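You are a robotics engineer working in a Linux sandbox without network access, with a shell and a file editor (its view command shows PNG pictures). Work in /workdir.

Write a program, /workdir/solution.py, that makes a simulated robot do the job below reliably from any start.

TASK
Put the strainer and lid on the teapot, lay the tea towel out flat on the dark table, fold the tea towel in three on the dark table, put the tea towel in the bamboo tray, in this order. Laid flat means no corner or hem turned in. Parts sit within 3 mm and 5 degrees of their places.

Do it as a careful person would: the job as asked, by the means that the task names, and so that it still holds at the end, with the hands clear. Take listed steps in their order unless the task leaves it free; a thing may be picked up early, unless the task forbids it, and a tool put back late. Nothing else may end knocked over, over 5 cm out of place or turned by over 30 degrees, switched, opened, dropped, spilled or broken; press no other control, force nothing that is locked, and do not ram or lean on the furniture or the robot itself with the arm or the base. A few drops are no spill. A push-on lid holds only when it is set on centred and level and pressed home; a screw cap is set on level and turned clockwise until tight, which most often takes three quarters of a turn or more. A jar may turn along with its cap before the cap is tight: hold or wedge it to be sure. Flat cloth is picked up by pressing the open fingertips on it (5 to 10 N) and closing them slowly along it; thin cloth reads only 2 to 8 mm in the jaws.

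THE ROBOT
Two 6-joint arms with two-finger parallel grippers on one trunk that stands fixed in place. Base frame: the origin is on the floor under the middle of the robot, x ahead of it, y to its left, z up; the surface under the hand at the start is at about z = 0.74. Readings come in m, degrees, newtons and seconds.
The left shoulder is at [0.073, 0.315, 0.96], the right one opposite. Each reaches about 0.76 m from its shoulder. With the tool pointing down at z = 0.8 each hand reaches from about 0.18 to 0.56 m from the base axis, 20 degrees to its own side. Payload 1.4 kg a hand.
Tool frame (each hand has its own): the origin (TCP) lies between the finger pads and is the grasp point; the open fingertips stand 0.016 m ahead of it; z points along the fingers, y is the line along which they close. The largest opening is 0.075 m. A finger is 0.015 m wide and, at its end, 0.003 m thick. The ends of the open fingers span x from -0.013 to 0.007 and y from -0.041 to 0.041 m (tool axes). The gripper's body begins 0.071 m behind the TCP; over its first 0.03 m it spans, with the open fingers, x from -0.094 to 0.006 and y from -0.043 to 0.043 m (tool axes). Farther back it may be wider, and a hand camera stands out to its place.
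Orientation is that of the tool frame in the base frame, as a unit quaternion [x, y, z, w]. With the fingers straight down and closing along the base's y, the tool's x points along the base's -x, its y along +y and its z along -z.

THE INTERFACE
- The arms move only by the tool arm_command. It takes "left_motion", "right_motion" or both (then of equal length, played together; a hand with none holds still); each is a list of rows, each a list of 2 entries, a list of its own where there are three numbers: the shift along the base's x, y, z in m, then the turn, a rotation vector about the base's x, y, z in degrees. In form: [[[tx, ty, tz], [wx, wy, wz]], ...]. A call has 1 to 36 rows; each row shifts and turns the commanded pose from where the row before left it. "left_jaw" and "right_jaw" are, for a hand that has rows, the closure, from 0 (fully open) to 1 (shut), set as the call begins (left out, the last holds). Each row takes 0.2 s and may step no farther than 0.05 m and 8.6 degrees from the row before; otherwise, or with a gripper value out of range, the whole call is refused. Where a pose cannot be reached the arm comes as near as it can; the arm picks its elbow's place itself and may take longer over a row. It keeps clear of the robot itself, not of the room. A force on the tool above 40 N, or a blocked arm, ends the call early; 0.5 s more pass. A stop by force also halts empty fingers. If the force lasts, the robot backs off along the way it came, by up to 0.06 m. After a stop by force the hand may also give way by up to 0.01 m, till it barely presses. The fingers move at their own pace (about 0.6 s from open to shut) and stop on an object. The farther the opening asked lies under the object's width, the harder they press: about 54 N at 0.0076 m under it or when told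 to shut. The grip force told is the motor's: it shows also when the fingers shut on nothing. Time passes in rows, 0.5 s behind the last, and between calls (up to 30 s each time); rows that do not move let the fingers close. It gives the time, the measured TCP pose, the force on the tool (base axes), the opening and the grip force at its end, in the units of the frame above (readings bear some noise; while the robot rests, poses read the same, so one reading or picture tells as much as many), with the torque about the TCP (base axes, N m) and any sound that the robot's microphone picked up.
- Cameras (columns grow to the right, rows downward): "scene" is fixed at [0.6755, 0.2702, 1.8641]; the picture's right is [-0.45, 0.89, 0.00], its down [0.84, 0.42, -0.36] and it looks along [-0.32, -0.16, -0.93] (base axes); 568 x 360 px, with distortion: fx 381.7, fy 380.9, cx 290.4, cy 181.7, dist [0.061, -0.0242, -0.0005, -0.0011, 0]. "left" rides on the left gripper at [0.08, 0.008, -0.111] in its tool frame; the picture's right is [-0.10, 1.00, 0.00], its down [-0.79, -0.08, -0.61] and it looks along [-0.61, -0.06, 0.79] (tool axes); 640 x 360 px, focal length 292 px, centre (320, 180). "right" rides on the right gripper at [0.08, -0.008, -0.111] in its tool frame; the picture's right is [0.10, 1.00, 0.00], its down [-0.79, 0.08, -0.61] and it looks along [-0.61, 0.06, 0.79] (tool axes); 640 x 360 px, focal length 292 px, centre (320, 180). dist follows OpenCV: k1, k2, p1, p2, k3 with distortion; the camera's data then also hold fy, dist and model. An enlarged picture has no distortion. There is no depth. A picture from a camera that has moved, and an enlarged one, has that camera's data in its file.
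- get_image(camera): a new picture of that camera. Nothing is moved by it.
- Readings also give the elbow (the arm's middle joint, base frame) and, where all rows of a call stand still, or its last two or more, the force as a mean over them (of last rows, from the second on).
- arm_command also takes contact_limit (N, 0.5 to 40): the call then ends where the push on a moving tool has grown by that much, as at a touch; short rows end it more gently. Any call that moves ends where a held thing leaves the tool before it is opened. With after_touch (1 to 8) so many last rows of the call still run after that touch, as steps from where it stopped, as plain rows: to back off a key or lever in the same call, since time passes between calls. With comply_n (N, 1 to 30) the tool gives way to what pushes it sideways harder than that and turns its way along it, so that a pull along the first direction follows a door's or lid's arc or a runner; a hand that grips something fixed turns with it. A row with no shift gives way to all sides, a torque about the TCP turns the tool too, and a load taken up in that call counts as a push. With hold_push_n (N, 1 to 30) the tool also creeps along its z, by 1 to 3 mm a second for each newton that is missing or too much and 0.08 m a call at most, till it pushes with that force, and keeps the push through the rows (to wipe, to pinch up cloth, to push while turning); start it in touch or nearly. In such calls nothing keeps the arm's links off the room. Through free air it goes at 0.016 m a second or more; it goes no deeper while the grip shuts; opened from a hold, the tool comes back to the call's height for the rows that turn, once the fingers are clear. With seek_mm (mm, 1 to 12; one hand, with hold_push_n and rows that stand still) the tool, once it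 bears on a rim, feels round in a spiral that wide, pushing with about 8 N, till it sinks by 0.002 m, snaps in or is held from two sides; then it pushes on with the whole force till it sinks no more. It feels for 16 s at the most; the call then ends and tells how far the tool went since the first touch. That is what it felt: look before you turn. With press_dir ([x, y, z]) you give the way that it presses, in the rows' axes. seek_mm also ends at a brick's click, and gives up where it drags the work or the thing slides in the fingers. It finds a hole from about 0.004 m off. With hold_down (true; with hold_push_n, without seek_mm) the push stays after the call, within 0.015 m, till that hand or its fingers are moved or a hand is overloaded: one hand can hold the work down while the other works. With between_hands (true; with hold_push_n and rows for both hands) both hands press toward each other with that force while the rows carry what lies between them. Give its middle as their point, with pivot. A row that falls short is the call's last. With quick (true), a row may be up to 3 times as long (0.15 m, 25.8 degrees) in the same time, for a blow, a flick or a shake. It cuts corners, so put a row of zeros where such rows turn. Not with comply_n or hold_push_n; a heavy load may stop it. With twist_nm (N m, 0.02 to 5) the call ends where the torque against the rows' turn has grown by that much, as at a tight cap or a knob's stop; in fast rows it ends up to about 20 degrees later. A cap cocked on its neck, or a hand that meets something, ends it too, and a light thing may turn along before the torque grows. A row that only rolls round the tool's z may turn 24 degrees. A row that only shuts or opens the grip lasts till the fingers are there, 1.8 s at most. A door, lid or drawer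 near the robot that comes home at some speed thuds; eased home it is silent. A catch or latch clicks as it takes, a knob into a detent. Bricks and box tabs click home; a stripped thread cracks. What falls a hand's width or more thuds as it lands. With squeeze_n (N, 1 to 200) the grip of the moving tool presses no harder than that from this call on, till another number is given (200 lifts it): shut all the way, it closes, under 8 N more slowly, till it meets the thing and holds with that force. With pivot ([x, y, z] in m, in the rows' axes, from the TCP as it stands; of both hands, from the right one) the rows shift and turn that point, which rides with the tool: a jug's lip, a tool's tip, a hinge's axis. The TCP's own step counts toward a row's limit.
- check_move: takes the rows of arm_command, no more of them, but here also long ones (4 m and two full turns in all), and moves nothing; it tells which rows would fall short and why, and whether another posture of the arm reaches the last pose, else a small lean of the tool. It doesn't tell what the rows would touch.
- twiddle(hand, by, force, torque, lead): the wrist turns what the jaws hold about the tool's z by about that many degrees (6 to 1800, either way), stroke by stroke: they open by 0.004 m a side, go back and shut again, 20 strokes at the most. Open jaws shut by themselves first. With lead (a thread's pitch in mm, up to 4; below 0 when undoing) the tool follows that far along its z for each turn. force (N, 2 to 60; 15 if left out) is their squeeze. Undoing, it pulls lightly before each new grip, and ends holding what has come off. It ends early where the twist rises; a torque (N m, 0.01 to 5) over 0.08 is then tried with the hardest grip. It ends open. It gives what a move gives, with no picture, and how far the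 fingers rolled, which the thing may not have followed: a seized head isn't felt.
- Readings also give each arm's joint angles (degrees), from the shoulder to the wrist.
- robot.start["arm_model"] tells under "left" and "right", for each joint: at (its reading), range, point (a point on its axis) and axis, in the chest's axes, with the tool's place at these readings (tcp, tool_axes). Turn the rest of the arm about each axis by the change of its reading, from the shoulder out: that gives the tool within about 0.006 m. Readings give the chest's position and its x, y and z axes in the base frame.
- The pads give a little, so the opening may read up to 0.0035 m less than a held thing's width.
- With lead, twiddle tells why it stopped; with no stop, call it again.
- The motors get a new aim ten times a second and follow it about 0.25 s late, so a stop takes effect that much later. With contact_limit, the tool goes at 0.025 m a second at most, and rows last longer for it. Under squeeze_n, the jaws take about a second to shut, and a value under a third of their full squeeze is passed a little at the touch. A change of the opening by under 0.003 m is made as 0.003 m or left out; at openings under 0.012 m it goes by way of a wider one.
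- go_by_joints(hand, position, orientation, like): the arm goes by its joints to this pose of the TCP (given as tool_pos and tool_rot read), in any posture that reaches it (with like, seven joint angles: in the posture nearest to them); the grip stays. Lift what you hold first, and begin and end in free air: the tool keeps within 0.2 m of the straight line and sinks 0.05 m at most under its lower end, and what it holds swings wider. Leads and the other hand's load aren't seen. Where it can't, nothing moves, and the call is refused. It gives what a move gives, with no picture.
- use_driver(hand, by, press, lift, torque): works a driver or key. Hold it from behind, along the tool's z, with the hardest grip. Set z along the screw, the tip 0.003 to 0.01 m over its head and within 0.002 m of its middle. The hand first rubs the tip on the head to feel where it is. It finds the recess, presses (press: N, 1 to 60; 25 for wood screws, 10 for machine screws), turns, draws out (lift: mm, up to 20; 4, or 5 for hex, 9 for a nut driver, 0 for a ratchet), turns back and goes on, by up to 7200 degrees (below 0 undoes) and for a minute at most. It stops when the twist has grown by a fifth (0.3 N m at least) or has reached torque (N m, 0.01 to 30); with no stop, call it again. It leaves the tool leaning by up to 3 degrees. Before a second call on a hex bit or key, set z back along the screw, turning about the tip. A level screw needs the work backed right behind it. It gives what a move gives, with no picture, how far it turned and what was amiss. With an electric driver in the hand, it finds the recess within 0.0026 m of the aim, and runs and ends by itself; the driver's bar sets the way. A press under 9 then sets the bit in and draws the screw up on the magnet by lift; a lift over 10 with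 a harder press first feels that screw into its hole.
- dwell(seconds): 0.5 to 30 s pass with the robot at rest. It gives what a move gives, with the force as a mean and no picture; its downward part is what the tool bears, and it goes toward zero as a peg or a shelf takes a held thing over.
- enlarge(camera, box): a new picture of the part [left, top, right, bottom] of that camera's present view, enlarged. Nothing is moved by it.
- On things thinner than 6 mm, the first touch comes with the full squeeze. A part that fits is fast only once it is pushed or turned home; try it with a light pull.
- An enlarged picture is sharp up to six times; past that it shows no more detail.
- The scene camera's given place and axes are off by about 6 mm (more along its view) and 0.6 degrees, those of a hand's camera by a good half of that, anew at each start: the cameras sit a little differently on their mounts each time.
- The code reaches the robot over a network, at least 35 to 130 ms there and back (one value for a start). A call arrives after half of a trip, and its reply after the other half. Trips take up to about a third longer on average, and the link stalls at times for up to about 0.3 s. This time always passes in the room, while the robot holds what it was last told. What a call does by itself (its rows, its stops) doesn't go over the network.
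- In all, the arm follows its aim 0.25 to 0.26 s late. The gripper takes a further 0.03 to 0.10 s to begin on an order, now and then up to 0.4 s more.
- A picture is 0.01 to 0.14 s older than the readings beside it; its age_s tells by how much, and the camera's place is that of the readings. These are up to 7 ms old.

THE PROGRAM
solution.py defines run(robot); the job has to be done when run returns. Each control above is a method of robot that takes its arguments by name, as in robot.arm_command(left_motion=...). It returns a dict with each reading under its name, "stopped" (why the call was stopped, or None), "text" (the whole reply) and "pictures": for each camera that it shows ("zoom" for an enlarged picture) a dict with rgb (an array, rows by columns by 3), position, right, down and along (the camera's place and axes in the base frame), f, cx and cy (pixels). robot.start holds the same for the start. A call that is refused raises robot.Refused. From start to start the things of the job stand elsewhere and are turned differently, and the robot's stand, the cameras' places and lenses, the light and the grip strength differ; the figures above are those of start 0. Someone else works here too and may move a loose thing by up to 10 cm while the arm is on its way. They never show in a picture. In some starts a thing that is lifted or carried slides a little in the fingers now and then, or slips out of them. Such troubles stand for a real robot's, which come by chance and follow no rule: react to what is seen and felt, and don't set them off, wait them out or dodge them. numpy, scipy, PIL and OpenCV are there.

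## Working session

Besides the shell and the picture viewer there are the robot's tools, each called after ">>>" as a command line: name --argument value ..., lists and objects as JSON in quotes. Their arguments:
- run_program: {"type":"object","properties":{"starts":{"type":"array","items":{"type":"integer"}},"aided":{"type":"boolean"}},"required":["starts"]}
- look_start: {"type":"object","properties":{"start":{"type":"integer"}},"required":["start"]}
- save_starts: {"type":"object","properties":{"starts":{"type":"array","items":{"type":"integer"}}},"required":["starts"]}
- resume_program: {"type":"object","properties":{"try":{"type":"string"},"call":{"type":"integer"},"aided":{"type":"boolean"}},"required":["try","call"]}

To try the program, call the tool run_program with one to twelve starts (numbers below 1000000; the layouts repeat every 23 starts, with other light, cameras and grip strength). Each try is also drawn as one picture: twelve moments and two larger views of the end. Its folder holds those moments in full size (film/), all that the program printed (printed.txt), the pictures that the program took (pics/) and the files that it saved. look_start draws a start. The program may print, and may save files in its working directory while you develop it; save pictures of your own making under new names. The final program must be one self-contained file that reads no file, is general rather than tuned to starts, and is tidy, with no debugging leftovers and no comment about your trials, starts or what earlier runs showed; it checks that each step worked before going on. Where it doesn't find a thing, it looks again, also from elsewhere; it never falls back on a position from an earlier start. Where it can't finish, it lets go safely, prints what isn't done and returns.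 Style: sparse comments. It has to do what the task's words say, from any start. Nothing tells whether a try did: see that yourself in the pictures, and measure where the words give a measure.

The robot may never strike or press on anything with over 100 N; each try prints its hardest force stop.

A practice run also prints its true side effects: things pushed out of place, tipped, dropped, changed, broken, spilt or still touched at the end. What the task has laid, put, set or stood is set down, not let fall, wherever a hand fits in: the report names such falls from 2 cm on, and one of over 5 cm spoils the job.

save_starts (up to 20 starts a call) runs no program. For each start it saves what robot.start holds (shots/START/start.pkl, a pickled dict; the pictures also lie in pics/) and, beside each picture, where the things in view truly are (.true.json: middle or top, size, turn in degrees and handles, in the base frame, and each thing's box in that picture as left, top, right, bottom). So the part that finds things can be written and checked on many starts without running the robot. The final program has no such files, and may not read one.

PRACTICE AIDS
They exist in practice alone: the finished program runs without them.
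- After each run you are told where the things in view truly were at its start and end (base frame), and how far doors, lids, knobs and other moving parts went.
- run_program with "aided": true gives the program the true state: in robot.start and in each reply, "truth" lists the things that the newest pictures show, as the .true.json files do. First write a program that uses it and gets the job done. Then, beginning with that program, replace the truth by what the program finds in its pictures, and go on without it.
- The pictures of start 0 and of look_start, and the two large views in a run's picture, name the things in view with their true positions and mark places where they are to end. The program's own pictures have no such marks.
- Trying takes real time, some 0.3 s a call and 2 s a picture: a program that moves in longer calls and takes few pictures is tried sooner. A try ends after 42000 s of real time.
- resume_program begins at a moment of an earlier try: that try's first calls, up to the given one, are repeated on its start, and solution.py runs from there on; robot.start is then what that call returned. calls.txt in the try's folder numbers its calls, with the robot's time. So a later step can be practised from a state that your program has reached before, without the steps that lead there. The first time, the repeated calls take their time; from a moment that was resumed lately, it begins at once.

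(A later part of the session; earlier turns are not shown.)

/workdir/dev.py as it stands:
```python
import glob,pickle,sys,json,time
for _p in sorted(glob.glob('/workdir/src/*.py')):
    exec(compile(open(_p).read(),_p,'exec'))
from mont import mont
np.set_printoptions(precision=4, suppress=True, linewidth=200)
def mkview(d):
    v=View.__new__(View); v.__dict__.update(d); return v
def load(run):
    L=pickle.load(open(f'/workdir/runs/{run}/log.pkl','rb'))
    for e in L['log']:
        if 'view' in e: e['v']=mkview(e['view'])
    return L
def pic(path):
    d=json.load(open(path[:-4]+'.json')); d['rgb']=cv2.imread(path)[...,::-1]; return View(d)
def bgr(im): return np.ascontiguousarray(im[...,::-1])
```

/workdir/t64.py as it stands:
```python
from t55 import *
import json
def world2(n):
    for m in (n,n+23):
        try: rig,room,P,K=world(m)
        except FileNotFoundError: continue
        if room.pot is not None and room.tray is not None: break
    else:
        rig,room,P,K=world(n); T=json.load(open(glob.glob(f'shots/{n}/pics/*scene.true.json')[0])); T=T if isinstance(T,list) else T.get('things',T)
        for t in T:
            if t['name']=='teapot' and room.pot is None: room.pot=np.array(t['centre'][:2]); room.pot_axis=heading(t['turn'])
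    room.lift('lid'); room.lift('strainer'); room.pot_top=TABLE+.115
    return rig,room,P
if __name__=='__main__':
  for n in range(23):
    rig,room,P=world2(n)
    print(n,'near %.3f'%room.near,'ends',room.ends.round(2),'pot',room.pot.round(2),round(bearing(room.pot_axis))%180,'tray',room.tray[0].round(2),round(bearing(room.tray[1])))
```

View /workdir/tmp/m.png

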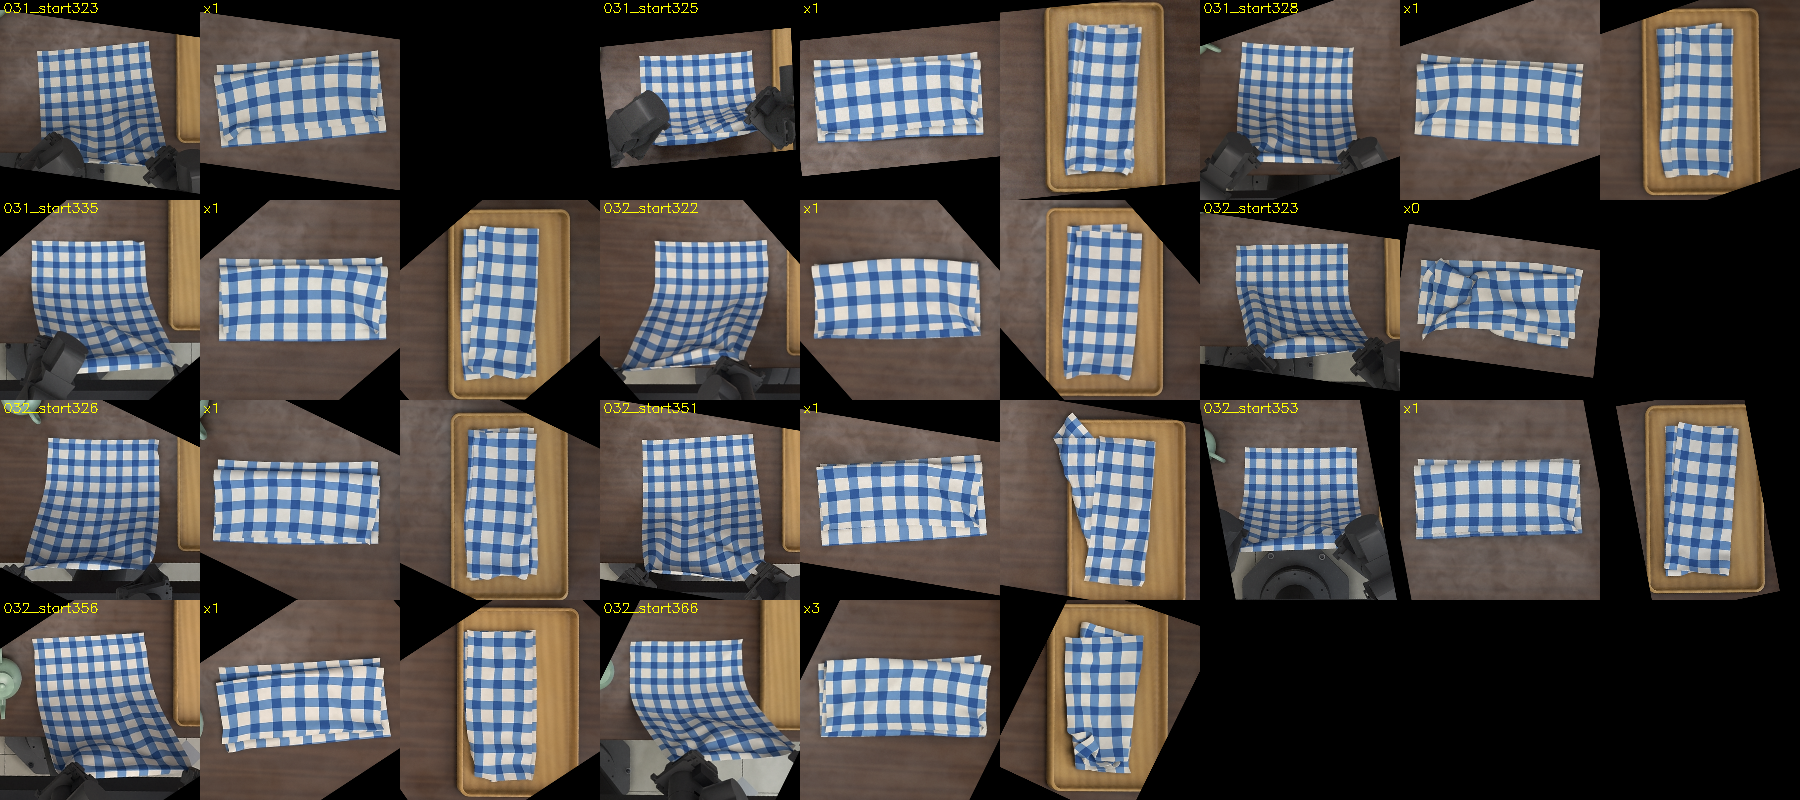

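```bash
cd /workdir; cat src/d_room.py src/c_rig.py
```

```text
class Room:
    """What stands on the table, as the scene camera shows it."""

    RIM = TABLE + 0.022
    POT_TOP = TABLE + 0.076

    def __init__(self):
        self.near = self.far = self.ends = None
        self.tray = self.pot = None
        self.pot_axis = np.array([1.0, 0.0])
        self.loose, self.parts, self.suspects, self.pot_top = {"strainer", "lid"}, {}, {}, self.POT_TOP
        self.cloth = np.zeros((0, 2))

    def survey(self, view):
        """Finds the table, the tray and the tea things; returns their names."""
        grid = Grid([0.0, -1.0], [1.1, 1.0], 0.002)
        colours = Colours(view.rgb)

        def flat(image, z):
            return view.sample(image.astype(np.float32), grid.points(z))

        def parts(mask, z, least):
            return blobs(flat(mask, z) > 0.5, least / grid.cell ** 2)

        core = (flat(colours.wood, TABLE) > 0.99) & (abs(grid.points()[..., :2] - [0.53, 0]) < [0.2, 0.45]).all(-1)
        warm, leafy = (np.median(flat(image, TABLE)[core]) for image in (colours.warm, colours.leafy))
        for top in parts(morph(colours.wood & (colours.leafy < leafy + 0.035) | colours.bamboo, cv2.MORPH_OPEN, 2), TABLE, 0.15)[:1]:
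            near, far, ys = (grid.low[k] + grid.cell * np.nonzero(top.sum(1 - k) > share * top.sum(1 - k).max())[0]
                             for k, share in ((0, 0.55), (0, 0.25), (1, 0.4)))
            self.near, self.far, self.ends = near[0], np.clip(far[-1], near[0] + 0.575, near[0] + 0.6), ys[[0, -1]]
        if self.near is None:
            return []
        seen = {}
        for tray in parts(morph(colours.bamboo, cv2.MORPH_CLOSE, 2), self.RIM - 0.006, 0.07)[:1]:
            middle, size, angle = cv2.minAreaRect(grid.place(np.argwhere(tray)).astype(np.float32))
            axis = heading(angle if size[0] > size[1] else angle + 90)
            seen["tray"], self.tray = middle, (np.array(middle), axis * np.sign(axis[0]), np.array([max(size), min(size)]) / 2)
        green = morph(colours.leafy > leafy + 0.11, cv2.MORPH_CLOSE, 1) & (colours.warm < warm - 0.12) & (colours.light > 3.2)
        self.suspects = {"strainer": [], "lid": []}
        for name, z, radii in (("pot", 0.045, (0.042, 0.065)), ("lid", 0.015, (0.016, 0.036))):
            widest = radii[0]
            for blob in parts(green, TABLE + z, 0.001):
                blob = ndimage.binary_fill_holes(morph(blob, cv2.MORPH_CLOSE, 4))
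                depth = cv2.distanceTransform(blob.astype(np.uint8), cv2.DIST_L2, 5) * grid.cell
                if name == "lid" and self.pot is not None:
                    depth = depth * (norm(grid.points()[..., :2] - self.pot) > 0.07)
                middle = grid.place(np.argwhere(depth >= 0.85 * depth.max()).mean(0))
                if widest < depth.max() < radii[1] and self.on_table(middle) > -0.01:
                    seen[name], widest = middle, depth.max()
                    if name == "pot":
                        spread = grid.place(np.argwhere(blob)) - middle
                        self.pot, self.pot_axis = middle, np.linalg.eigh(spread.T @ spread)[1][:, 1]
                    else:
                        self.suspects[name].insert(0, middle)
        grey = flat((colours.warm < warm - 0.15) & ~morph(green, cv2.MORPH_OPEN, 1), TABLE + 0.06)
        cloth = flat(morph(colours.blue, cv2.MORPH_OPEN, 1), TABLE + 0.06)
        self.cloth = grid.place(np.argwhere(flat(morph(colours.blue, cv2.MORPH_OPEN, 1), TABLE + 0.01) > 0.5))
        light = flat(np.log(view.rgb.mean(2) + 1), TABLE + 0.06)
        r = norm(np.indices((61, 61)).T - 30) * grid.cell

        def mean(image, low, high):
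            ring = np.float32((r > low) & (r < high))
            return cv2.filter2D(image, -1, ring / ring.sum())

        flange = np.clip(mean(light, 0.023, 0.028) - mean(light, 0.014, 0.02), 0, 0.3) / 0.3
        score = mean(grey, 0.01, 0.028) * (0.85 + 0.3 * flange) - 0.3 * mean(grey, 0.033, 0.044) - mean(grey, 0.044, 0.06)
        score = (score - 3 * mean(cloth, 0, 0.028)) * (self.on_table(grid.points()) > -0.01)
        while score.max() > 0.25 and len(self.suspects["strainer"]) < 4:
            place = grid.place(np.unravel_index(score.argmax(), score.shape))
            score[norm(grid.points()[..., :2] - place) < 0.05] = 0
            self.suspects["strainer"].append(place)
            seen.setdefault("strainer", place)
        self.parts = {name: at(seen[name], TABLE + top) for name, top in (("strainer", 0.06), ("lid", 0.035))
                      if name in seen and name in self.loose}
        return list(seen)

    def lift(self, name):
        self.loose.discard(name)
        self.parts.pop(name, None)

    def on_table(self, p):
        """Level distance inward from the table's nearest edge."""
        return np.min([p[..., 0] - self.near, self.far - p[..., 0], p[..., 1] - self.ends[0], self.ends[1] - p[..., 1]], 0)

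    def off_tray(self, p):
        """Level distance from the tray's rim, below zero inside it."""
        middle, axis, half = self.tray
        d = abs((p[..., :2] - middle) @ np.array([axis, left_of(axis)]).T) - half
        return norm(np.maximum(d, 0)) + np.minimum(d.max(-1), 0)

    def solids(self):
        """Upright cylinders (middle, radius, top) round the tea things."""
        pot = [(self.pot, 0.053, self.POT_TOP + 0.005), (self.pot, 0.032, self.pot_top)]
        pot += [(self.pot + s * self.pot_axis * 0.072, 0.025, self.POT_TOP) for s in (1, -1)]
        return pot + [(p[:2], 0.033, p[2]) for p in self.parts.values()]

    def off_things(self, p):
        return np.min([norm(p[..., :2] - middle) - radius for middle, radius, _ in self.solids()], 0)

    def free(self, p):
        """Level distance from anything on the table, and from its edge."""
        return min(self.on_table(p), self.off_things(p), self.off_tray(p), norm(self.cloth - p[:2]).min(initial=1) - 0.015)

    def clearance(self, p):
        """Distance of points from the table, the wall behind it, the robot's stand and the things."""
        x, y, z = np.moveaxis(p, -1, 0)
        columns = [(norm(p[..., :2] - middle) - radius, top) for middle, radius, top in self.solids()]
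        columns += [(abs(self.off_tray(p) + 0.003) - 0.003, self.RIM), (np.maximum(x - 0.13, abs(y) - 0.4), 0.92)]
        gaps = [np.hypot(np.maximum(d, 0), np.maximum(z - top, 0)) + np.minimum(np.maximum(d, z - top), 0)
                for d, top in columns]
        return np.min(gaps + [z - TABLE, self.far - x], 0)


class Planner:
    """Chooses how a hand is turned along a path of its fingertips."""

    BODY = np.array([[x, y, -0.082, 0.012] for x in (-0.085, -0.044, -0.003) for y in (-0.04, 0.04)]
                    + [[-0.02, y, -0.035, 0.012] for y in (-0.025, 0.025)]
                    + [[0.085, 0, -0.115, 0.025], [0.035, 0, -0.13, 0.015]]
                    + [[-0.044, 0, z, 0.04] for z in (-0.125, -0.175)])
    TRANSIT = 0.93

    def __init__(self, rig, room):
        self.rig, self.room = rig, room
        self.angles = np.array([(yaw, lean) for yaw in range(-180, 180, 5) for lean in (-36, -24, -12, 0, 10, 20, 30, 38)])
        self.level = np.array([tool(yaw, lean) for yaw, lean in self.angles])
        tilts = [turn(tilt * at(heading(side - 90), 0)) for tilt in range(10, 130, 10)
                 for side in (0, 12, -12, 25, -25, 50, -50, 90, -90, 135, -135, 180) if tilt < 100 or abs(side) < 30]
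        spins = [turn([0, 0, s * spin]) for spin in (0, 15, 30, 45, 65, 90, 120, 150) for s in (1, -1)][1:]
        self.changes = np.array([tilt @ spin for tilt in [np.eye(3)] + tilts for spin in spins])

    def strain(self, hand, tip, rots, other=None):
        """Joint angles, and a cost that is over one where limits, things or the other hand are in the way."""
        arm = self.rig.arms[hand]
        pos = tip - TIP * rots[..., 2]
        error = self.rig.drift[hand].predict(tip, tool(bearing(tip[:2] - arm.base), 20))[0]
        q, margin = arm.margin(pos - error[3:] / 1000, turn(-error[:3]) @ rots)
        body = pos[..., None, :] + self.BODY[:, :3] @ np.swapaxes(rots, -1, -2)
        gap = (self.room.clearance(body) - self.BODY[:, 3]).min(-1)
        cost = over(-margin, -9, 7) + over(-gap, -0.018, 0.012) + over(-gap, -0.009, 0.002)
        if other is not None:
            side = (body - (tip + other) / 2) @ unit((tip - other) * [1, 1, 0]) - self.BODY[:, 3]
            apart = self.off_arm(OTHER[hand], other, body) - self.BODY[:, 3]
            cost = cost + over(-side.min(-1), -0.02, 0.012) + over(-side[..., -1], -0.08, 0.012) + over(-apart.min(-1), -0.11, 0.015)
        return q, cost

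    def off_arm(self, hand, tip, p):
        """Level distance of points from an arm that reaches to a tip."""
        base = self.rig.arms[hand].base
        line, p = tip[..., :2] - base, p[..., :2] - base
        return norm(p - np.clip(dot(p, line) / dot(line, line), 0, 1)[..., None] * line)

    def grips(self, spots):
        """Turns for pinches at (place, closing direction, closure), clear of things and of each other; and their cost."""
        rots, total = {}, 0
        for hand, (spot, closing, _) in spots.items():
            other = at(spots[OTHER[hand]][0], TABLE) if len(spots) == 2 else None
            askew = abs(wrap(2 * (self.angles[:, 0] + 90 - bearing(closing)))) / 2
            (q, low), (_, high) = (self.strain(hand, at(spot, z), self.level, other) for z in (TABLE, TABLE + 0.06))
            fingers = at(spot, 0) + self.level @ [0, 1, 0] * np.linspace(-0.022, 0.022, 5)[:, None, None]
            rim = over(-abs(self.room.off_tray(fingers) + 0.003).min(0), -0.021, 0.003)
            things = over(-self.room.off_things(fingers).min(0), -0.02, 0.004)
            roll = (q[:, 5] / 200) ** 2 + over(abs(q[:, 5]), 90, 12)
            cost = (askew / 30) ** 2 + (self.angles[:, 1] / 45) ** 2 + roll + 2 * (low + high) + rim + things
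            rots[hand], total = self.level[cost.argmin()], total + cost.min()
        return rots, total

    def choices(self, hand, tip, wish, other, exact=False):
        """Turns of a hand at a tip, with their joint angles and a cost that grows away from the wished turn."""
        outward = turn([0, 0, bearing(tip[:2] - self.rig.arms[hand].base)])
        rots = wish[None] if exact else outward @ self.changes @ outward.T @ wish
        q, cost = self.strain(hand, tip, rots, other)
        return rots, q, 4 * cost + 0.5 * (3 - np.einsum("nij,ij->n", rots, wish))

    def route(self, hand, tips, wishes, others, exact):
        """Poses through the tips that work the wrist little and keep near the wished turns."""
        best, joints, back = np.zeros(1), self.rig.arms[hand].solve(*self.rig.reading(hand))[0][None], []
        for k, (tip, wish, other) in enumerate(zip(tips, wishes, others)):
            rots, q, cost = self.choices(hand, tip, wish, other, exact and k == len(tips) - 1)
            keep = np.argsort(cost)[:500]
            total = best[:, None] + (((joints[:, None] - q[keep]) / 45) ** 2).sum(-1) + cost[keep]
            best, joints = total.min(0), q[keep]
            back.append((rots[keep], total.argmin(0)))
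        path, k = [], best.argmin()
        for tip, (rots, previous) in zip(tips[::-1], back[::-1]):
            path.append((tip - TIP * rots[k][:, 2], rots[k]))
            k = previous[k]
        return path[::-1]

    def paths(self, tips, ends, exact=False):
        """Poses that take the fingertips through their points while the hands turn toward the given ends."""
        tips = {h: np.r_[[self.rig.tip(h)], points] for h, points in tips.items()}
        legs = np.max([norm(np.diff(points, axis=0)) for points in tips.values()], 0)
        knots = np.concatenate([k + np.arange(1, n + 1) / n for k, n in enumerate(np.ceil(legs / 0.09 + 1e-6))])
        share = np.interp(knots, range(len(legs) + 1), np.r_[0, np.cumsum(legs + 1e-6)])
        tips = {h: np.stack([np.interp(knots, range(len(points)), c) for c in points.T], 1) for h, points in tips.items()}
        paths = {}
        for h, points in tips.items():
            start = self.rig.rot(h)
            change = turn_of(ends[h] @ start.T)
            wishes = [turn(change * s) @ start for s in share / share[-1]]
            paths[h] = self.route(h, points, wishes, tips.get(OTHER[h], [None] * len(points)), exact)
        return paths

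    def follow(self, tips, ends, exact=False, **options):
        return self.rig.move(self.paths(tips, ends, exact), **options)

    def travel(self, goals, **options):
        """Brings hands over the things on the table to poses given as (fingertips, turn); False if one doesn't get there."""
        tips = {}
        for h, (tip, _) in goals.items():
            here = self.rig.tip(h)
            far = norm(tip[:2] - here[:2]) > 0.03
            tips[h] = [at(p, max(p[2], self.TRANSIT)) if far else p for p in (here, tip)] + [tip]
        self.follow(tips, {h: rot for h, (_, rot) in goals.items()}, exact=True, **options)
        self.rig.settle(goals)
        return all(norm(self.rig.tip(h) - tip) < 0.035 for h, (tip, _) in goals.items())

    def park(self, hands=HANDS, way=0):
        """Takes hands out of the scene camera's way, to one of several places."""
        goals = {h: self.rig.polar(h, *Rig.ASIDE[way % 3], 0.97) for h in hands}
        goals = {h: goal for h, goal in goals.items() if norm(goal[0] - self.rig.tip(h)) > 0.04}
        if goals:
            self.travel(goals)


class Rig:
    """The robot, with hand poses and hand pictures in the scene camera's frame."""

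    FINGERTIPS = np.array([[0.0055, -0.0404, TIP], [0.0055, 0.0404, TIP]])
    ASIDE = (62, 0.27), (72, 0.36), (10, 0.23)

    def __init__(self, robot):
        self.robot = robot
        self.state, self.latest, self.slipped = None, {}, set()
        self.take_in(robot.start)
        chest = np.array(robot.start["chest position"])
        self.arms = {h: Arm(robot.start["arm_model"][h], chest) for h in HANDS}
        self.drift = {h: Drift(self.arms[h]) for h in HANDS}
        self.mount = {h: np.zeros(3) for h in HANDS}
        self.first = {name: (View(pic), self.latest.get(name)) for name, pic in robot.start["pictures"].items()}
        self.gains = {name: balance(view, name in HANDS) for name, (view, _) in self.first.items()}
        self.ground = Ground()
        self.aim = {h: self.reading(h) for h in HANDS}

    def take_in(self, reply):
        self.state = reply
        for h in HANDS:
            self.latest[h] = np.array(reply[h + "_tool_pos"]), Rotation.from_quat(reply[h + "_tool_rot"]).as_matrix()

    def call(self, name, **args):
        reply = getattr(self.robot, name)(**args)
        if "left_tool_pos" in reply:
            self.take_in(reply)
        return reply

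    def reading(self, hand):
        return self.latest[hand]

    def pose(self, hand):
        pos, rot = self.reading(hand)
        error = self.drift[hand].predict(pos, rot)[0]
        return pos + error[3:] / 1000, turn(error[:3]) @ rot

    def pos(self, hand):
        return self.pose(hand)[0]

    def tip(self, hand):
        pos, rot = self.pose(hand)
        return pos + TIP * rot[:, 2]

    def rot(self, hand):
        return self.pose(hand)[1]

    def as_read(self, hand, pos, rot):
        error = self.drift[hand].predict(pos, rot)[0]
        return pos - error[3:] / 1000, turn(-error[:3]) @ rot

    def width(self, hand):
        return self.state[hand + "_gripper_width"]

    def squeeze(self, hand):
        return self.state[hand + "_gripper_force"]

    def picture(self, camera, box=None):
        if box is None:
            view = View(self.call("get_image", camera=camera)["pictures"][camera])
        else:
            view = View(self.call("enlarge", camera=camera, box=[int(round(b)) for b in box])["pictures"]["zoom"])
        view.rgb = np.clip(view.rgb * self.gains[camera] + 0.5, 0, 255).astype(np.uint8)
        if camera in HANDS:
            first, (pos, rot) = self.first[camera]
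            change = view.rot @ first.rot.T
            self.latest[camera] = view.pos + change @ (pos - first.pos), change @ rot
            view.pos = view.pos + change @ rot @ self.mount[camera]
        return view

    def placed(self, hand, view):
        pos, rot = self.reading(hand)
        return view.moved(self.drift[hand].predict(pos, rot)[0], pos)

    def look(self, camera, box=None):
        view = self.picture(camera, box)
        return self.placed(camera, view) if camera in HANDS else view

    def close_up(self, camera, points):
        """An enlarged picture that just holds the given points."""
        whole, then = self.first[camera]
        if camera in HANDS:
            pos, rot = self.pose(camera)
            points = then[0] + ((points - pos) @ rot - self.mount[camera]) @ then[1].T
        px = whole.pixel(points).reshape(-1, 2)
        size = np.array(whole.rgb.shape[1::-1])
        half = size / 2 * np.clip((np.ptp(px, axis=0) / size).max(), 1 / 6, 1)
        middle = np.clip((px.min(0) + px.max(0)) / 2, half, size - half)
        return self.look(camera, np.r_[middle - half, middle + half])

    def learn(self, hand, view, pos, rot):
        mean, spread = self.drift[hand].predict(pos, rot)
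        if found := self.ground.locate(view, pos, mean, spread * 2):
            self.drift[hand].add(pos, rot, *found)

    def sight(self, hand):
        """A hand picture that also refines where the hand is."""
        view = self.picture(hand)
        self.learn(hand, view, *self.reading(hand))
        return self.placed(hand, view)

    def fit_mount(self, hand, shots):
        tips = fingertips([view for view, _, _ in shots])
        if tips is None:
            return False
        view, pos, rot = shots[0]

        def residual(shift):
            return np.r_[(view.pixel(pos + (self.FINGERTIPS - shift / 1000) @ rot.T) - tips).ravel(), shift / 4]

        fit = optimize.least_squares(residual, np.zeros(3))
        if abs(fit.fun).max() > 3:
            return False
        self.mount[hand] = self.mount[hand] + fit.x / 1000
        for view, _, rot in shots:
            view.pos = view.pos + rot @ fit.x / 1000
        return True

    def settle(self, hands=HANDS):
        """For hands at rest in free air: the next move starts from where they have got to."""
        self.aim.update({h: self.reading(h) for h in hands})

    def send(self, rows, jaws=None, **options):
        """Plays rows of any number; returns why they were stopped, if they were."""
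        self.slipped -= set(jaws or ())
        for first in range(0, len(next(iter(rows.values()))), 36):
            args = {h + "_motion": [[np.round(t, 5).tolist(), np.round(w, 3).tolist()]
                                    for t, w in r[first:first + 36]] for h, r in rows.items()}
            args.update({h + "_jaw": float(j) for h, j in (jaws or {}).items()})
            reply = self.call("arm_command", **args, **options)
            stopped = reply["stopped"] or ("fell short" if "out of reach" in reply["text"] else None)
            if stopped:
                self.slipped |= {h for h in HANDS if f"({h} hand): the held thing left" in stopped}
                self.settle(rows)
                return stopped
            for h, r in rows.items():
                for t, w in r[first:first + 36]:
                    self.aim[h] = self.aim[h][0] + t, turn(w) @ self.aim[h][1]
        return None

    def move(self, paths, step=0.048, swing=8.4, ease=1, jaws=None, **options):
        """Takes each hand through its poses (position, rotation), the hands in step, gaining and losing speed over ease rows."""
        keys = {h: [self.aim[h]] + [self.as_read(h, *pose) for pose in path] for h, path in paths.items()}
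        places = {h: np.array([pos for pos, _ in k]) for h, k in keys.items()}
        turns = {h: Rotation.from_matrix([rot for _, rot in k]) for h, k in keys.items()}
        legs = np.max([np.maximum(norm(np.diff(places[h], axis=0)) / step,
                                  np.degrees((turns[h][1:] * turns[h][:-1].inv()).magnitude()) / swing) for h in keys], 0)
        clock = np.r_[0, np.cumsum(legs + 1e-6)]
        pace = np.cumsum(np.convolve(np.ones(int(np.ceil(clock[-1]))), np.ones(ease)))
        ticks = np.r_[0, pace / pace[-1] * clock[-1]]
        rows = {}
        for h in keys:
            spots = np.stack([np.interp(ticks, clock, c) for c in places[h].T], 1)
            rots = Slerp(clock, turns[h])(ticks)
            rows[h] = list(zip(np.diff(spots, axis=0), (rots[1:] * rots[:-1].inv()).as_rotvec(degrees=True)))
        return self.send(rows, jaws, **options)

    def shift(self, shifts, step=0.02, **options):
        n = max(1, int(np.ceil(max(norm(by) for by in shifts.values()) / step)))
        return self.send({h: [(np.array(by) / n, np.zeros(3))] * n for h, by in shifts.items()}, **options)

    def jaws(self, closure, rows=1, **options):
        return self.send({h: [(np.zeros(3), np.zeros(3))] * rows for h in closure}, closure, **options)

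    def polar(self, hand, angle, radius, z, lean=0.0):
        """A pose by its bearing (outward is positive) and distance from the arm's foot."""
        yaw = angle if hand == "left" else -angle
        return at(self.arms[hand].base + radius * heading(yaw), z), tool(yaw, lean)

    def rise(self, way=0):
        """Takes both hands aside, above anything on the table, to one of several places."""
        self.move({h: [self.polar(h, *self.ASIDE[way % 3], 0.98)] for h in HANDS})

    def calibrate(self):
        """Finds each hand camera's place from its fingertips, and each hand's from the table's grain."""
        for x in (0.35, 0.6):
            for y in (-0.35, 0.0, 0.35):
                self.ground.add(self.close_up("scene", Grid([x - 0.14, y - 0.18], [x + 0.28, y + 0.36], 0.02).points()[:15, :19]))
        shots = {h: [] for h in HANDS}
        for angle, radius, z in ((10, 0.3, 0.97), (-10, 0.36, 0.93), (-25, 0.42, 0.9)):
            self.move({h: [self.polar(h, angle, radius, z)] for h in HANDS}, jaws=dict.fromkeys(HANDS, 0))
            for h in HANDS:
                shots[h].append((self.picture(h), *self.reading(h)))
        for h in HANDS:
            self.fit_mount(h, shots[h])
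            for shot in shots[h]:
                self.learn(h, *shot)
```

```bash
cd /workdir; cat t75.py | head -50; cat t41.py; cat t34.py; cat exp/e21.py
```

```text
# kinematics of lay_peaks (+ top hem pick), fold and stow on all layouts
from t66 import *
from multiprocessing import Pool
def one(n):
    rig,room,P,T,W=setup(n); T.snap=lambda t:None; T.stretch=lambda:.43; rig.squeeze=lambda h:50; rig.sight=lambda h:None; rig.width=lambda h:.003
    def take(pick):
        rots,c=P.grips({h:T.ways(pick,h)[0] for h in pick}); T.corners=pick
        P.travel({h:(at(pick[h].tip+.015*pick[h].inward,TABLE),rots[h]) for h in pick}); T.grips=rots; W.clear(); return c
    out=f'{n} '
    with contextlib.redirect_stdout(io.StringIO()):
        ip=T.interim_plot; got=[]
        def g(*a): r=ip(*a); got.append((r,T.cost)); return r
        T.interim_plot=g
        for top in (0,1,-1):
            m=np.array([.5,-.02]); take({h:Corner(m+[0,SIDE[h]*.24],np.array([-.3,-SIDE[h]*.95]),1,False) for h in HANDS}); T.spread(False,top)
            (s,t),c=got[-1]; mid=(s['left']+s['right'])/2; res=[]
            for sg in (1,-1):
                a=mid+sg*.245*left_of(t); b=mid+.235*t+sg*.085*left_of(t); al=unit(b-a); sq=left_of(al)*np.sign(left_of(al)@(mid+.1*t-a))
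                A,B=Corner(a,unit(mid-a+.25*t*.4),1,False),Corner(b,unit(sq-al),1,True)
                res.append(min(sum(.2*T.access(h,c.tip) for h,c in p.items())+(T.strain(p)/8)**2 for p in ({'left':A,'right':B},{'left':B,'right':A}) if p['left'].tip[1]>p['right'].tip[1]-.08))
            out+=f"| top{top} c{c:.1f} {mid.round(2)} {bearing(t):.0f} pick {res[0]:.1f} {res[1]:.1f} "
        s,t=T.flat_plot(.276); m=(s['left']+s['right'])/2; x0=max(room.near,.25)+.02; c=m+t*(m[0]-x0-.14)/-t[0]
        class S:
            def box(s): return c,left_of(t),.29,.14
        pass
        pass
    return out
if __name__=='__main__':
    for l in Pool(2).map(one,list(map(int,sys.argv[1:])) or range(23)): print(l)
# re-run Towel.choose on logged looks: python3 t41.py RUN starts -> sheet (green/red = picks; +/- = layer)
from sheet import *
from multiprocessing import Pool
def one(s):
    L=load(f'{sys.argv[1]}_start{s}'); start=dict(L['start']); start['pictures']={}
    class R: pass
    r=R(); r.start=start; rig=Rig(r); ims=[]
    for i,e in list(enumerate(e for e in L['log'] if e['tag']=='look'))[slice(*[int(x) if x else None for x in os.environ.get('R',':').split(':')])]:
        room=Room(); room.__dict__.update(e['room']); T=Towel(rig,room,Planner(rig,room)); v=e['v']
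        c=v.point(np.array(v.rgb.shape[1::-1])/2,TABLE)[:2]; sh=Shape(v,Grid(c-.33,c+.33,.001))
        if not float(os.environ.get('LO',0))<sh.area<float(os.environ.get('HI',1)) or sh.flat() and T.lies_ready(sh): continue
        p=T.choose(sh); e['pick']={h:tuple(k) for h,k in p.items()}; im=crop(e,W)
        for k in sh.corners:
            if k.layer: q=((c+[.26,.29]-k.tip)/(.58/W))[::-1].astype(int); cv2.putText(im,'+-'[k.layer<0],(int(q[0])-16,int(q[1])+4),0,0.6,(255,0,255),2)
        cv2.putText(im,f"{s}.{i} {sh.area:.3f} "+(f"w{T.worth(sh,*p.values()):.2f} t{sh.top_side(*p.values())}" if len(p)==2 else ''),(3,12),0,0.38,(0,255,255),1); ims.append(im)
    return ims
W=int(os.environ.get('W',158)); C=int(os.environ.get('C',12))
if __name__=='__main__':
    ims=sum(Pool(2).map(one,sys.argv[2:]),[])
    cv2.imwrite('tmp/m.png',np.vstack([np.hstack((ims[i:i+C]+[0*ims[0]]*C)[:C]) for i in range(0,len(ims),C)]))
# dry run of the whole program with faked fits and logged towel views
from t12 import *
import os
src=open('solution.py').read().replace("with open('log.txt','a') as f: _b.print(*a,**k,file=f)","_b.print(*a,**k)").replace("'log.pkl'","'tmp/log.pkl'").replace("'moves.txt'","'tmp/moves.txt'")
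g={}; exec(compile(src,'solution.py','exec'),g)
st=pickle.load(open(f'shots/{sys.argv[1]}/start.pkl','rb')); start.update(st); start['stopped']=None; start['text']=''; start.pop('truth',0)
class F2(Fake):
    class Refused(Exception): pass
    def arm_command(s,**a):
        import io,contextlib
        o=io.StringIO()
        with contextlib.redirect_stdout(o): r=Fake.arm_command(s,**a)
        for l in o.getvalue().splitlines():
            if float(l.split()[-1])<2: print('   !!',l)
        for h in HANDS:
            if h+'_jaw' in a: r[h+'_gripper_width']=max(.075*(1-a[h+'_jaw']),.008); r[h+'_gripper_force']=50
        r['t']=r['t']+.2*len(a.get('left_motion') or a['right_motion'])+.6
        return r
f=F2(); f.arms={h:Arm(start['arm_model'][h],np.array(start['chest position'])) for h in HANDS}
g['Rig'].learn=lambda *a,**k:None
def ff(s,v,m,a=UP,*b,**k):
    if s in(g['POT'],g['FLANGE'],g['BELLY'],g['LID'],g['STRAINER']): return g['Fit'](1,m,a)
g['Round'].find=ff
g['Round'].poses=lambda s,v,gs,*a:[g['Fit'](1,*gs[np.random.randint(len(gs))*int(os.environ.get('FALL',0))])]
g['Round'].cover=lambda s,v,f:np.ones(v.rgb.shape[:2],bool)
if os.environ.get('FALL'): g['Room'].parts=property(lambda s:{},lambda s,v:None)
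g['Teapot'].holds=lambda s,p:True; g['Rig'].width=lambda s,h:.008 if np.random.rand()<.8 or sys._getframe(1).f_code.co_name!='pinch' else 0
if len(sys.argv)>2: g['Teapot'].place=lambda s,p:s.room.lift(p.name)
pic_=g['Rig'].picture
def pc(rig,c,b=None):
    l=dict(rig.latest); v=pic_(rig,c,b); rig.latest=l; return v
g['Rig'].picture=pc
seq=[('010_start9',i) for i in (0,2,4,6,8,11)]+[('011_start9',i) for i in (17,24)]+[('015_start9',1),('015_start9',9),('015_start9',15),('016_start9',6),('016_start9',13)]
if len(sys.argv)>2:
    seq=[('011_start9',24),('015_start9',1),('016_start9',6),('016_start9',13),('016_start9',13)]
    g['Shape'].flat=lambda s:s.area>.12; g['Towel'].lies_ready=lambda T,s:True; g['Towel'].folded=lambda T,s,*a:s.area<.045; g['Towel'].stowed=lambda T,s:len(seq)<2
def look(T):
    r,i=seq.pop(0); v=load(r)['log'][i]['v']; t=time.time(); s=g['Shape'](v,Grid([.15,-.65],[.85,.35],.001)); fl=s.faults()
    print('LOOK',r,i,round(s.area,3),np.round(s.box()[2:],3),fl and len(fl),T.folded(s),T.stowed(s),'cpu',round(time.process_time())); g['_LOG'].append(dict(tag='look')); return s
g['Towel'].look=look
g['run'](f)
limit(620); go_on(260)
for _n in ('lay_end','lay_peaks','scoop'): _trace(Towel,_n)
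_lp=Towel.lay_peaks
def _klp(T,span,top): print('    TOP',top); return _lp(T,span,top)
Towel.lay_peaks=_klp
_wid=widened
def widened(v,o,s):
    w=_wid(v,o,s); keep(_RIG[0],'peek',o); e=_last(); e['cut']=e['view']; e['view']=dict(w.__dict__); print('    PEEK'); return w
run=guarded(_run)
```

```bash
cd /workdir; cat t66.py; cat t12.py | head -60; cat t57.py
```

```text
# kinematics of S (lay_end), far pinch and A (lay_flat) on all layouts
from t12 import *
from t64 import world2
import io,contextlib
def setup(n):
    rig0,room,_=world2(n); start.update(rig0.robot.start); start['stopped']=None; start['text']=''
    f=Fake(); f.arms=rig0.arms; rig=Rig(f); P=Planner(rig,room); T=Towel(rig,room,P); rig.width=lambda h:.002
    W=[]; ac=f.arm_command
    def g(**a):
        P0={h:(np.array(f.st[h+'_tool_pos']),Rotation.from_quat(f.st[h+'_tool_rot']).as_matrix()) for h in HANDS}
        for k in range(len(a.get('left_motion') or a['right_motion'])):
            P0={h:(P0[h][0]+a[h+'_motion'][k][0],turn(a[h+'_motion'][k][1])@P0[h][1]) if h+'_motion' in a else P0[h] for h in HANDS}
            body=[(room.clearance(p+P.BODY[:,:3]@R.T)-P.BODY[:,3]).min() for p,R in P0.values()]
            W.append((norm(np.subtract(*[p+R@f.arms[h].wrist for h,(p,R) in P0.items()])),min(f.arms[h].margin(*P0[h])[1] for h in HANDS),min(body)))
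        return ac(**a)
    f.arm_command=g
    return rig,room,P,T,W
if __name__=='__main__':
  for n in map(int,sys.argv[1:]) if sys.argv[1:] else range(23):
    rig,room,P,T,W=setup(n); out=[]; t0=time.time()
    def snap(t):
        out.append(f"{t} {rig.tip('left')[:2].round(2)} z"+' '.join(str(rig.rot(h)[:,2].round(1)) for h in HANDS)+' in'+' '.join(str((rig.rot(h)@T.grips[h].T@at(T.corners[h].inward,0)).round(1)) for h in HANDS))
    T.snap=snap; T.stretch=lambda:.276; T.variant=lambda n,o:o[-1]
    def take(pick):
        rots,c=P.grips({h:T.ways(pick,h)[0] for h in HANDS}); T.corners=pick
        P.travel({h:(at(pick[h].tip+.015*pick[h].inward,TABLE),rots[h]) for h in HANDS}); T.grips=rots; W.clear()
        return f"grip {c:.1f} "+' '.join('ang%.0f lean%.0f'%(np.degrees(np.arccos(abs(rots[h][:2,1]@pick[h].inward))),np.degrees(np.arccos(-rots[h][2,2]))) for h in HANDS)
    with contextlib.redirect_stdout(io.StringIO()):
        spots,trail=T.interim_plot(.276,0.21,.31,0.025,range(-40,41,8),[((0.21,0.145),(0.21,-0.145))]); c1=T.cost
        take({h:Corner(spots[h]+.04*trail,unit(trail-SIDE[h]*left_of(trail)),1,h=='left') for h in HANDS}); T.spread(False,0); w1=np.min(W,0).round(3); n1=len(W)
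        g=take({h:Corner(spots[h]+.21*trail,unit(-trail-SIDE[h]*left_of(trail)),1,True) for h in HANDS}); T.spread(True,0); w2=np.min(W,0).round(3)
        s2,t2=T.flat_plot(.276)
    print(n,f"S {c1:.1f} {spots['left'].round(2)} {bearing(trail):.0f} {w1} n{n1} | {g} | A {T.cost:.1f} {s2['left'].round(2)} {bearing(-t2):.0f} {w2} n{len(W)} cpu{time.time()-t0:.0f}")
    if sys.argv[1:]: print('    '+'\n    '.join(out))
# dry run with a fake robot: kinematic only, pictures from the start
from dev import *
import pickle
start=pickle.load(open('shots/0/start.pkl','rb'))
class Fake:
    def __init__(s): s.start=start; s.st=dict(start)
    def arm_command(s,**a):
        st=dict(s.st)
        for h in HANDS:
            if h+'_motion' in a:
                p=np.array(st[h+'_tool_pos']); R=Rotation.from_quat(st[h+'_tool_rot']).as_matrix()
                assert 1<=len(a[h+'_motion'])<=36
                worst=99
                for t,w in a[h+'_motion']:
                    assert norm(t)<=.05 and norm(w)<=8.6,(t,w)
                    p=p+t; R=turn(w)@R; worst=min(worst,s.arms[h].margin(p,R)[1])
                print(h,len(a[h+'_motion']),p.round(3),R[:,2].round(2),'margin',round(worst,1))
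                st[h+'_tool_pos']=p.tolist(); st[h+'_tool_rot']=Rotation.from_matrix(R).as_quat().tolist()
        st['stopped']=None; st['text']=''; s.st=st; return st
    def get_image(s,camera): return dict(s.st,pictures=start['pictures'])
    def enlarge(s,camera,box): return dict(s.st,pictures={'zoom':start['pictures'][camera]})
    def dwell(s,seconds): return s.st
if __name__=='__main__':
    import builtins
    src=open('solution.py').read().replace("with open('log.txt','a') as f: _b.print(*a,**k,file=f)","_b.print(*a,**k)").replace("'log.pkl'","'tmp/log.pkl'").replace("f'ck_","f'tmp/ck_").replace("'moves.txt'","'tmp/moves.txt'").replace("'texts.txt'","'tmp/texts.txt'")
    g={}; exec(compile(src,'solution.py','exec'),g)
    start['truth']=json.load(open('shots/0/pics/000_scene.true.json'))['things']; start['stopped']=None; start['text']=''
    f=Fake(); f.arms={h:Arm(start['arm_model'][h],np.array(start['chest position'])) for h in HANDS}
    g['Rig'].learn=lambda *a,**k:None
    t=time.time(); g['run'](f); print(time.time()-t)
# scores of the options: python3 t57.py RUN start.look ...
from dev import *
for a in sys.argv[2:]:
    s,i=a.split('.'); L=load(f'{sys.argv[1]}_start{s}'); start=dict(L['start']); start['pictures']={}
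    class R: pass
    r=R(); r.start=start; rig=Rig(r); e=[e for e in L['log'] if e['tag']=='look'][int(i)]
    room=Room(); room.__dict__.update(e['room']); T=Towel(rig,room,Planner(rig,room)); v=e['v']
    c=v.point(np.array(v.rgb.shape[1::-1])/2,TABLE)[:2]; sh=Shape(v,Grid(c-.33,c+.33,.001))
    print(a,'near',round(room.near,3),'pot',room.pot.round(2),'tray',room.tray[0].round(2),room.tray[1].round(2),list(room.parts))
    for w,p in sorted(T.options(sh),key=lambda o:-o[0])[:5]:
        print('   %.2f'%w,[(h[0],c.tip.round(2),round(float(c.trust),2),c.flat,round(float(T.access(h,c.tip+.015*c.inward)),1)) for h,c in p.items()],'grip %.1f'%T.planner.grips({h:T.ways(p,h)[0] for h in p})[1])
```

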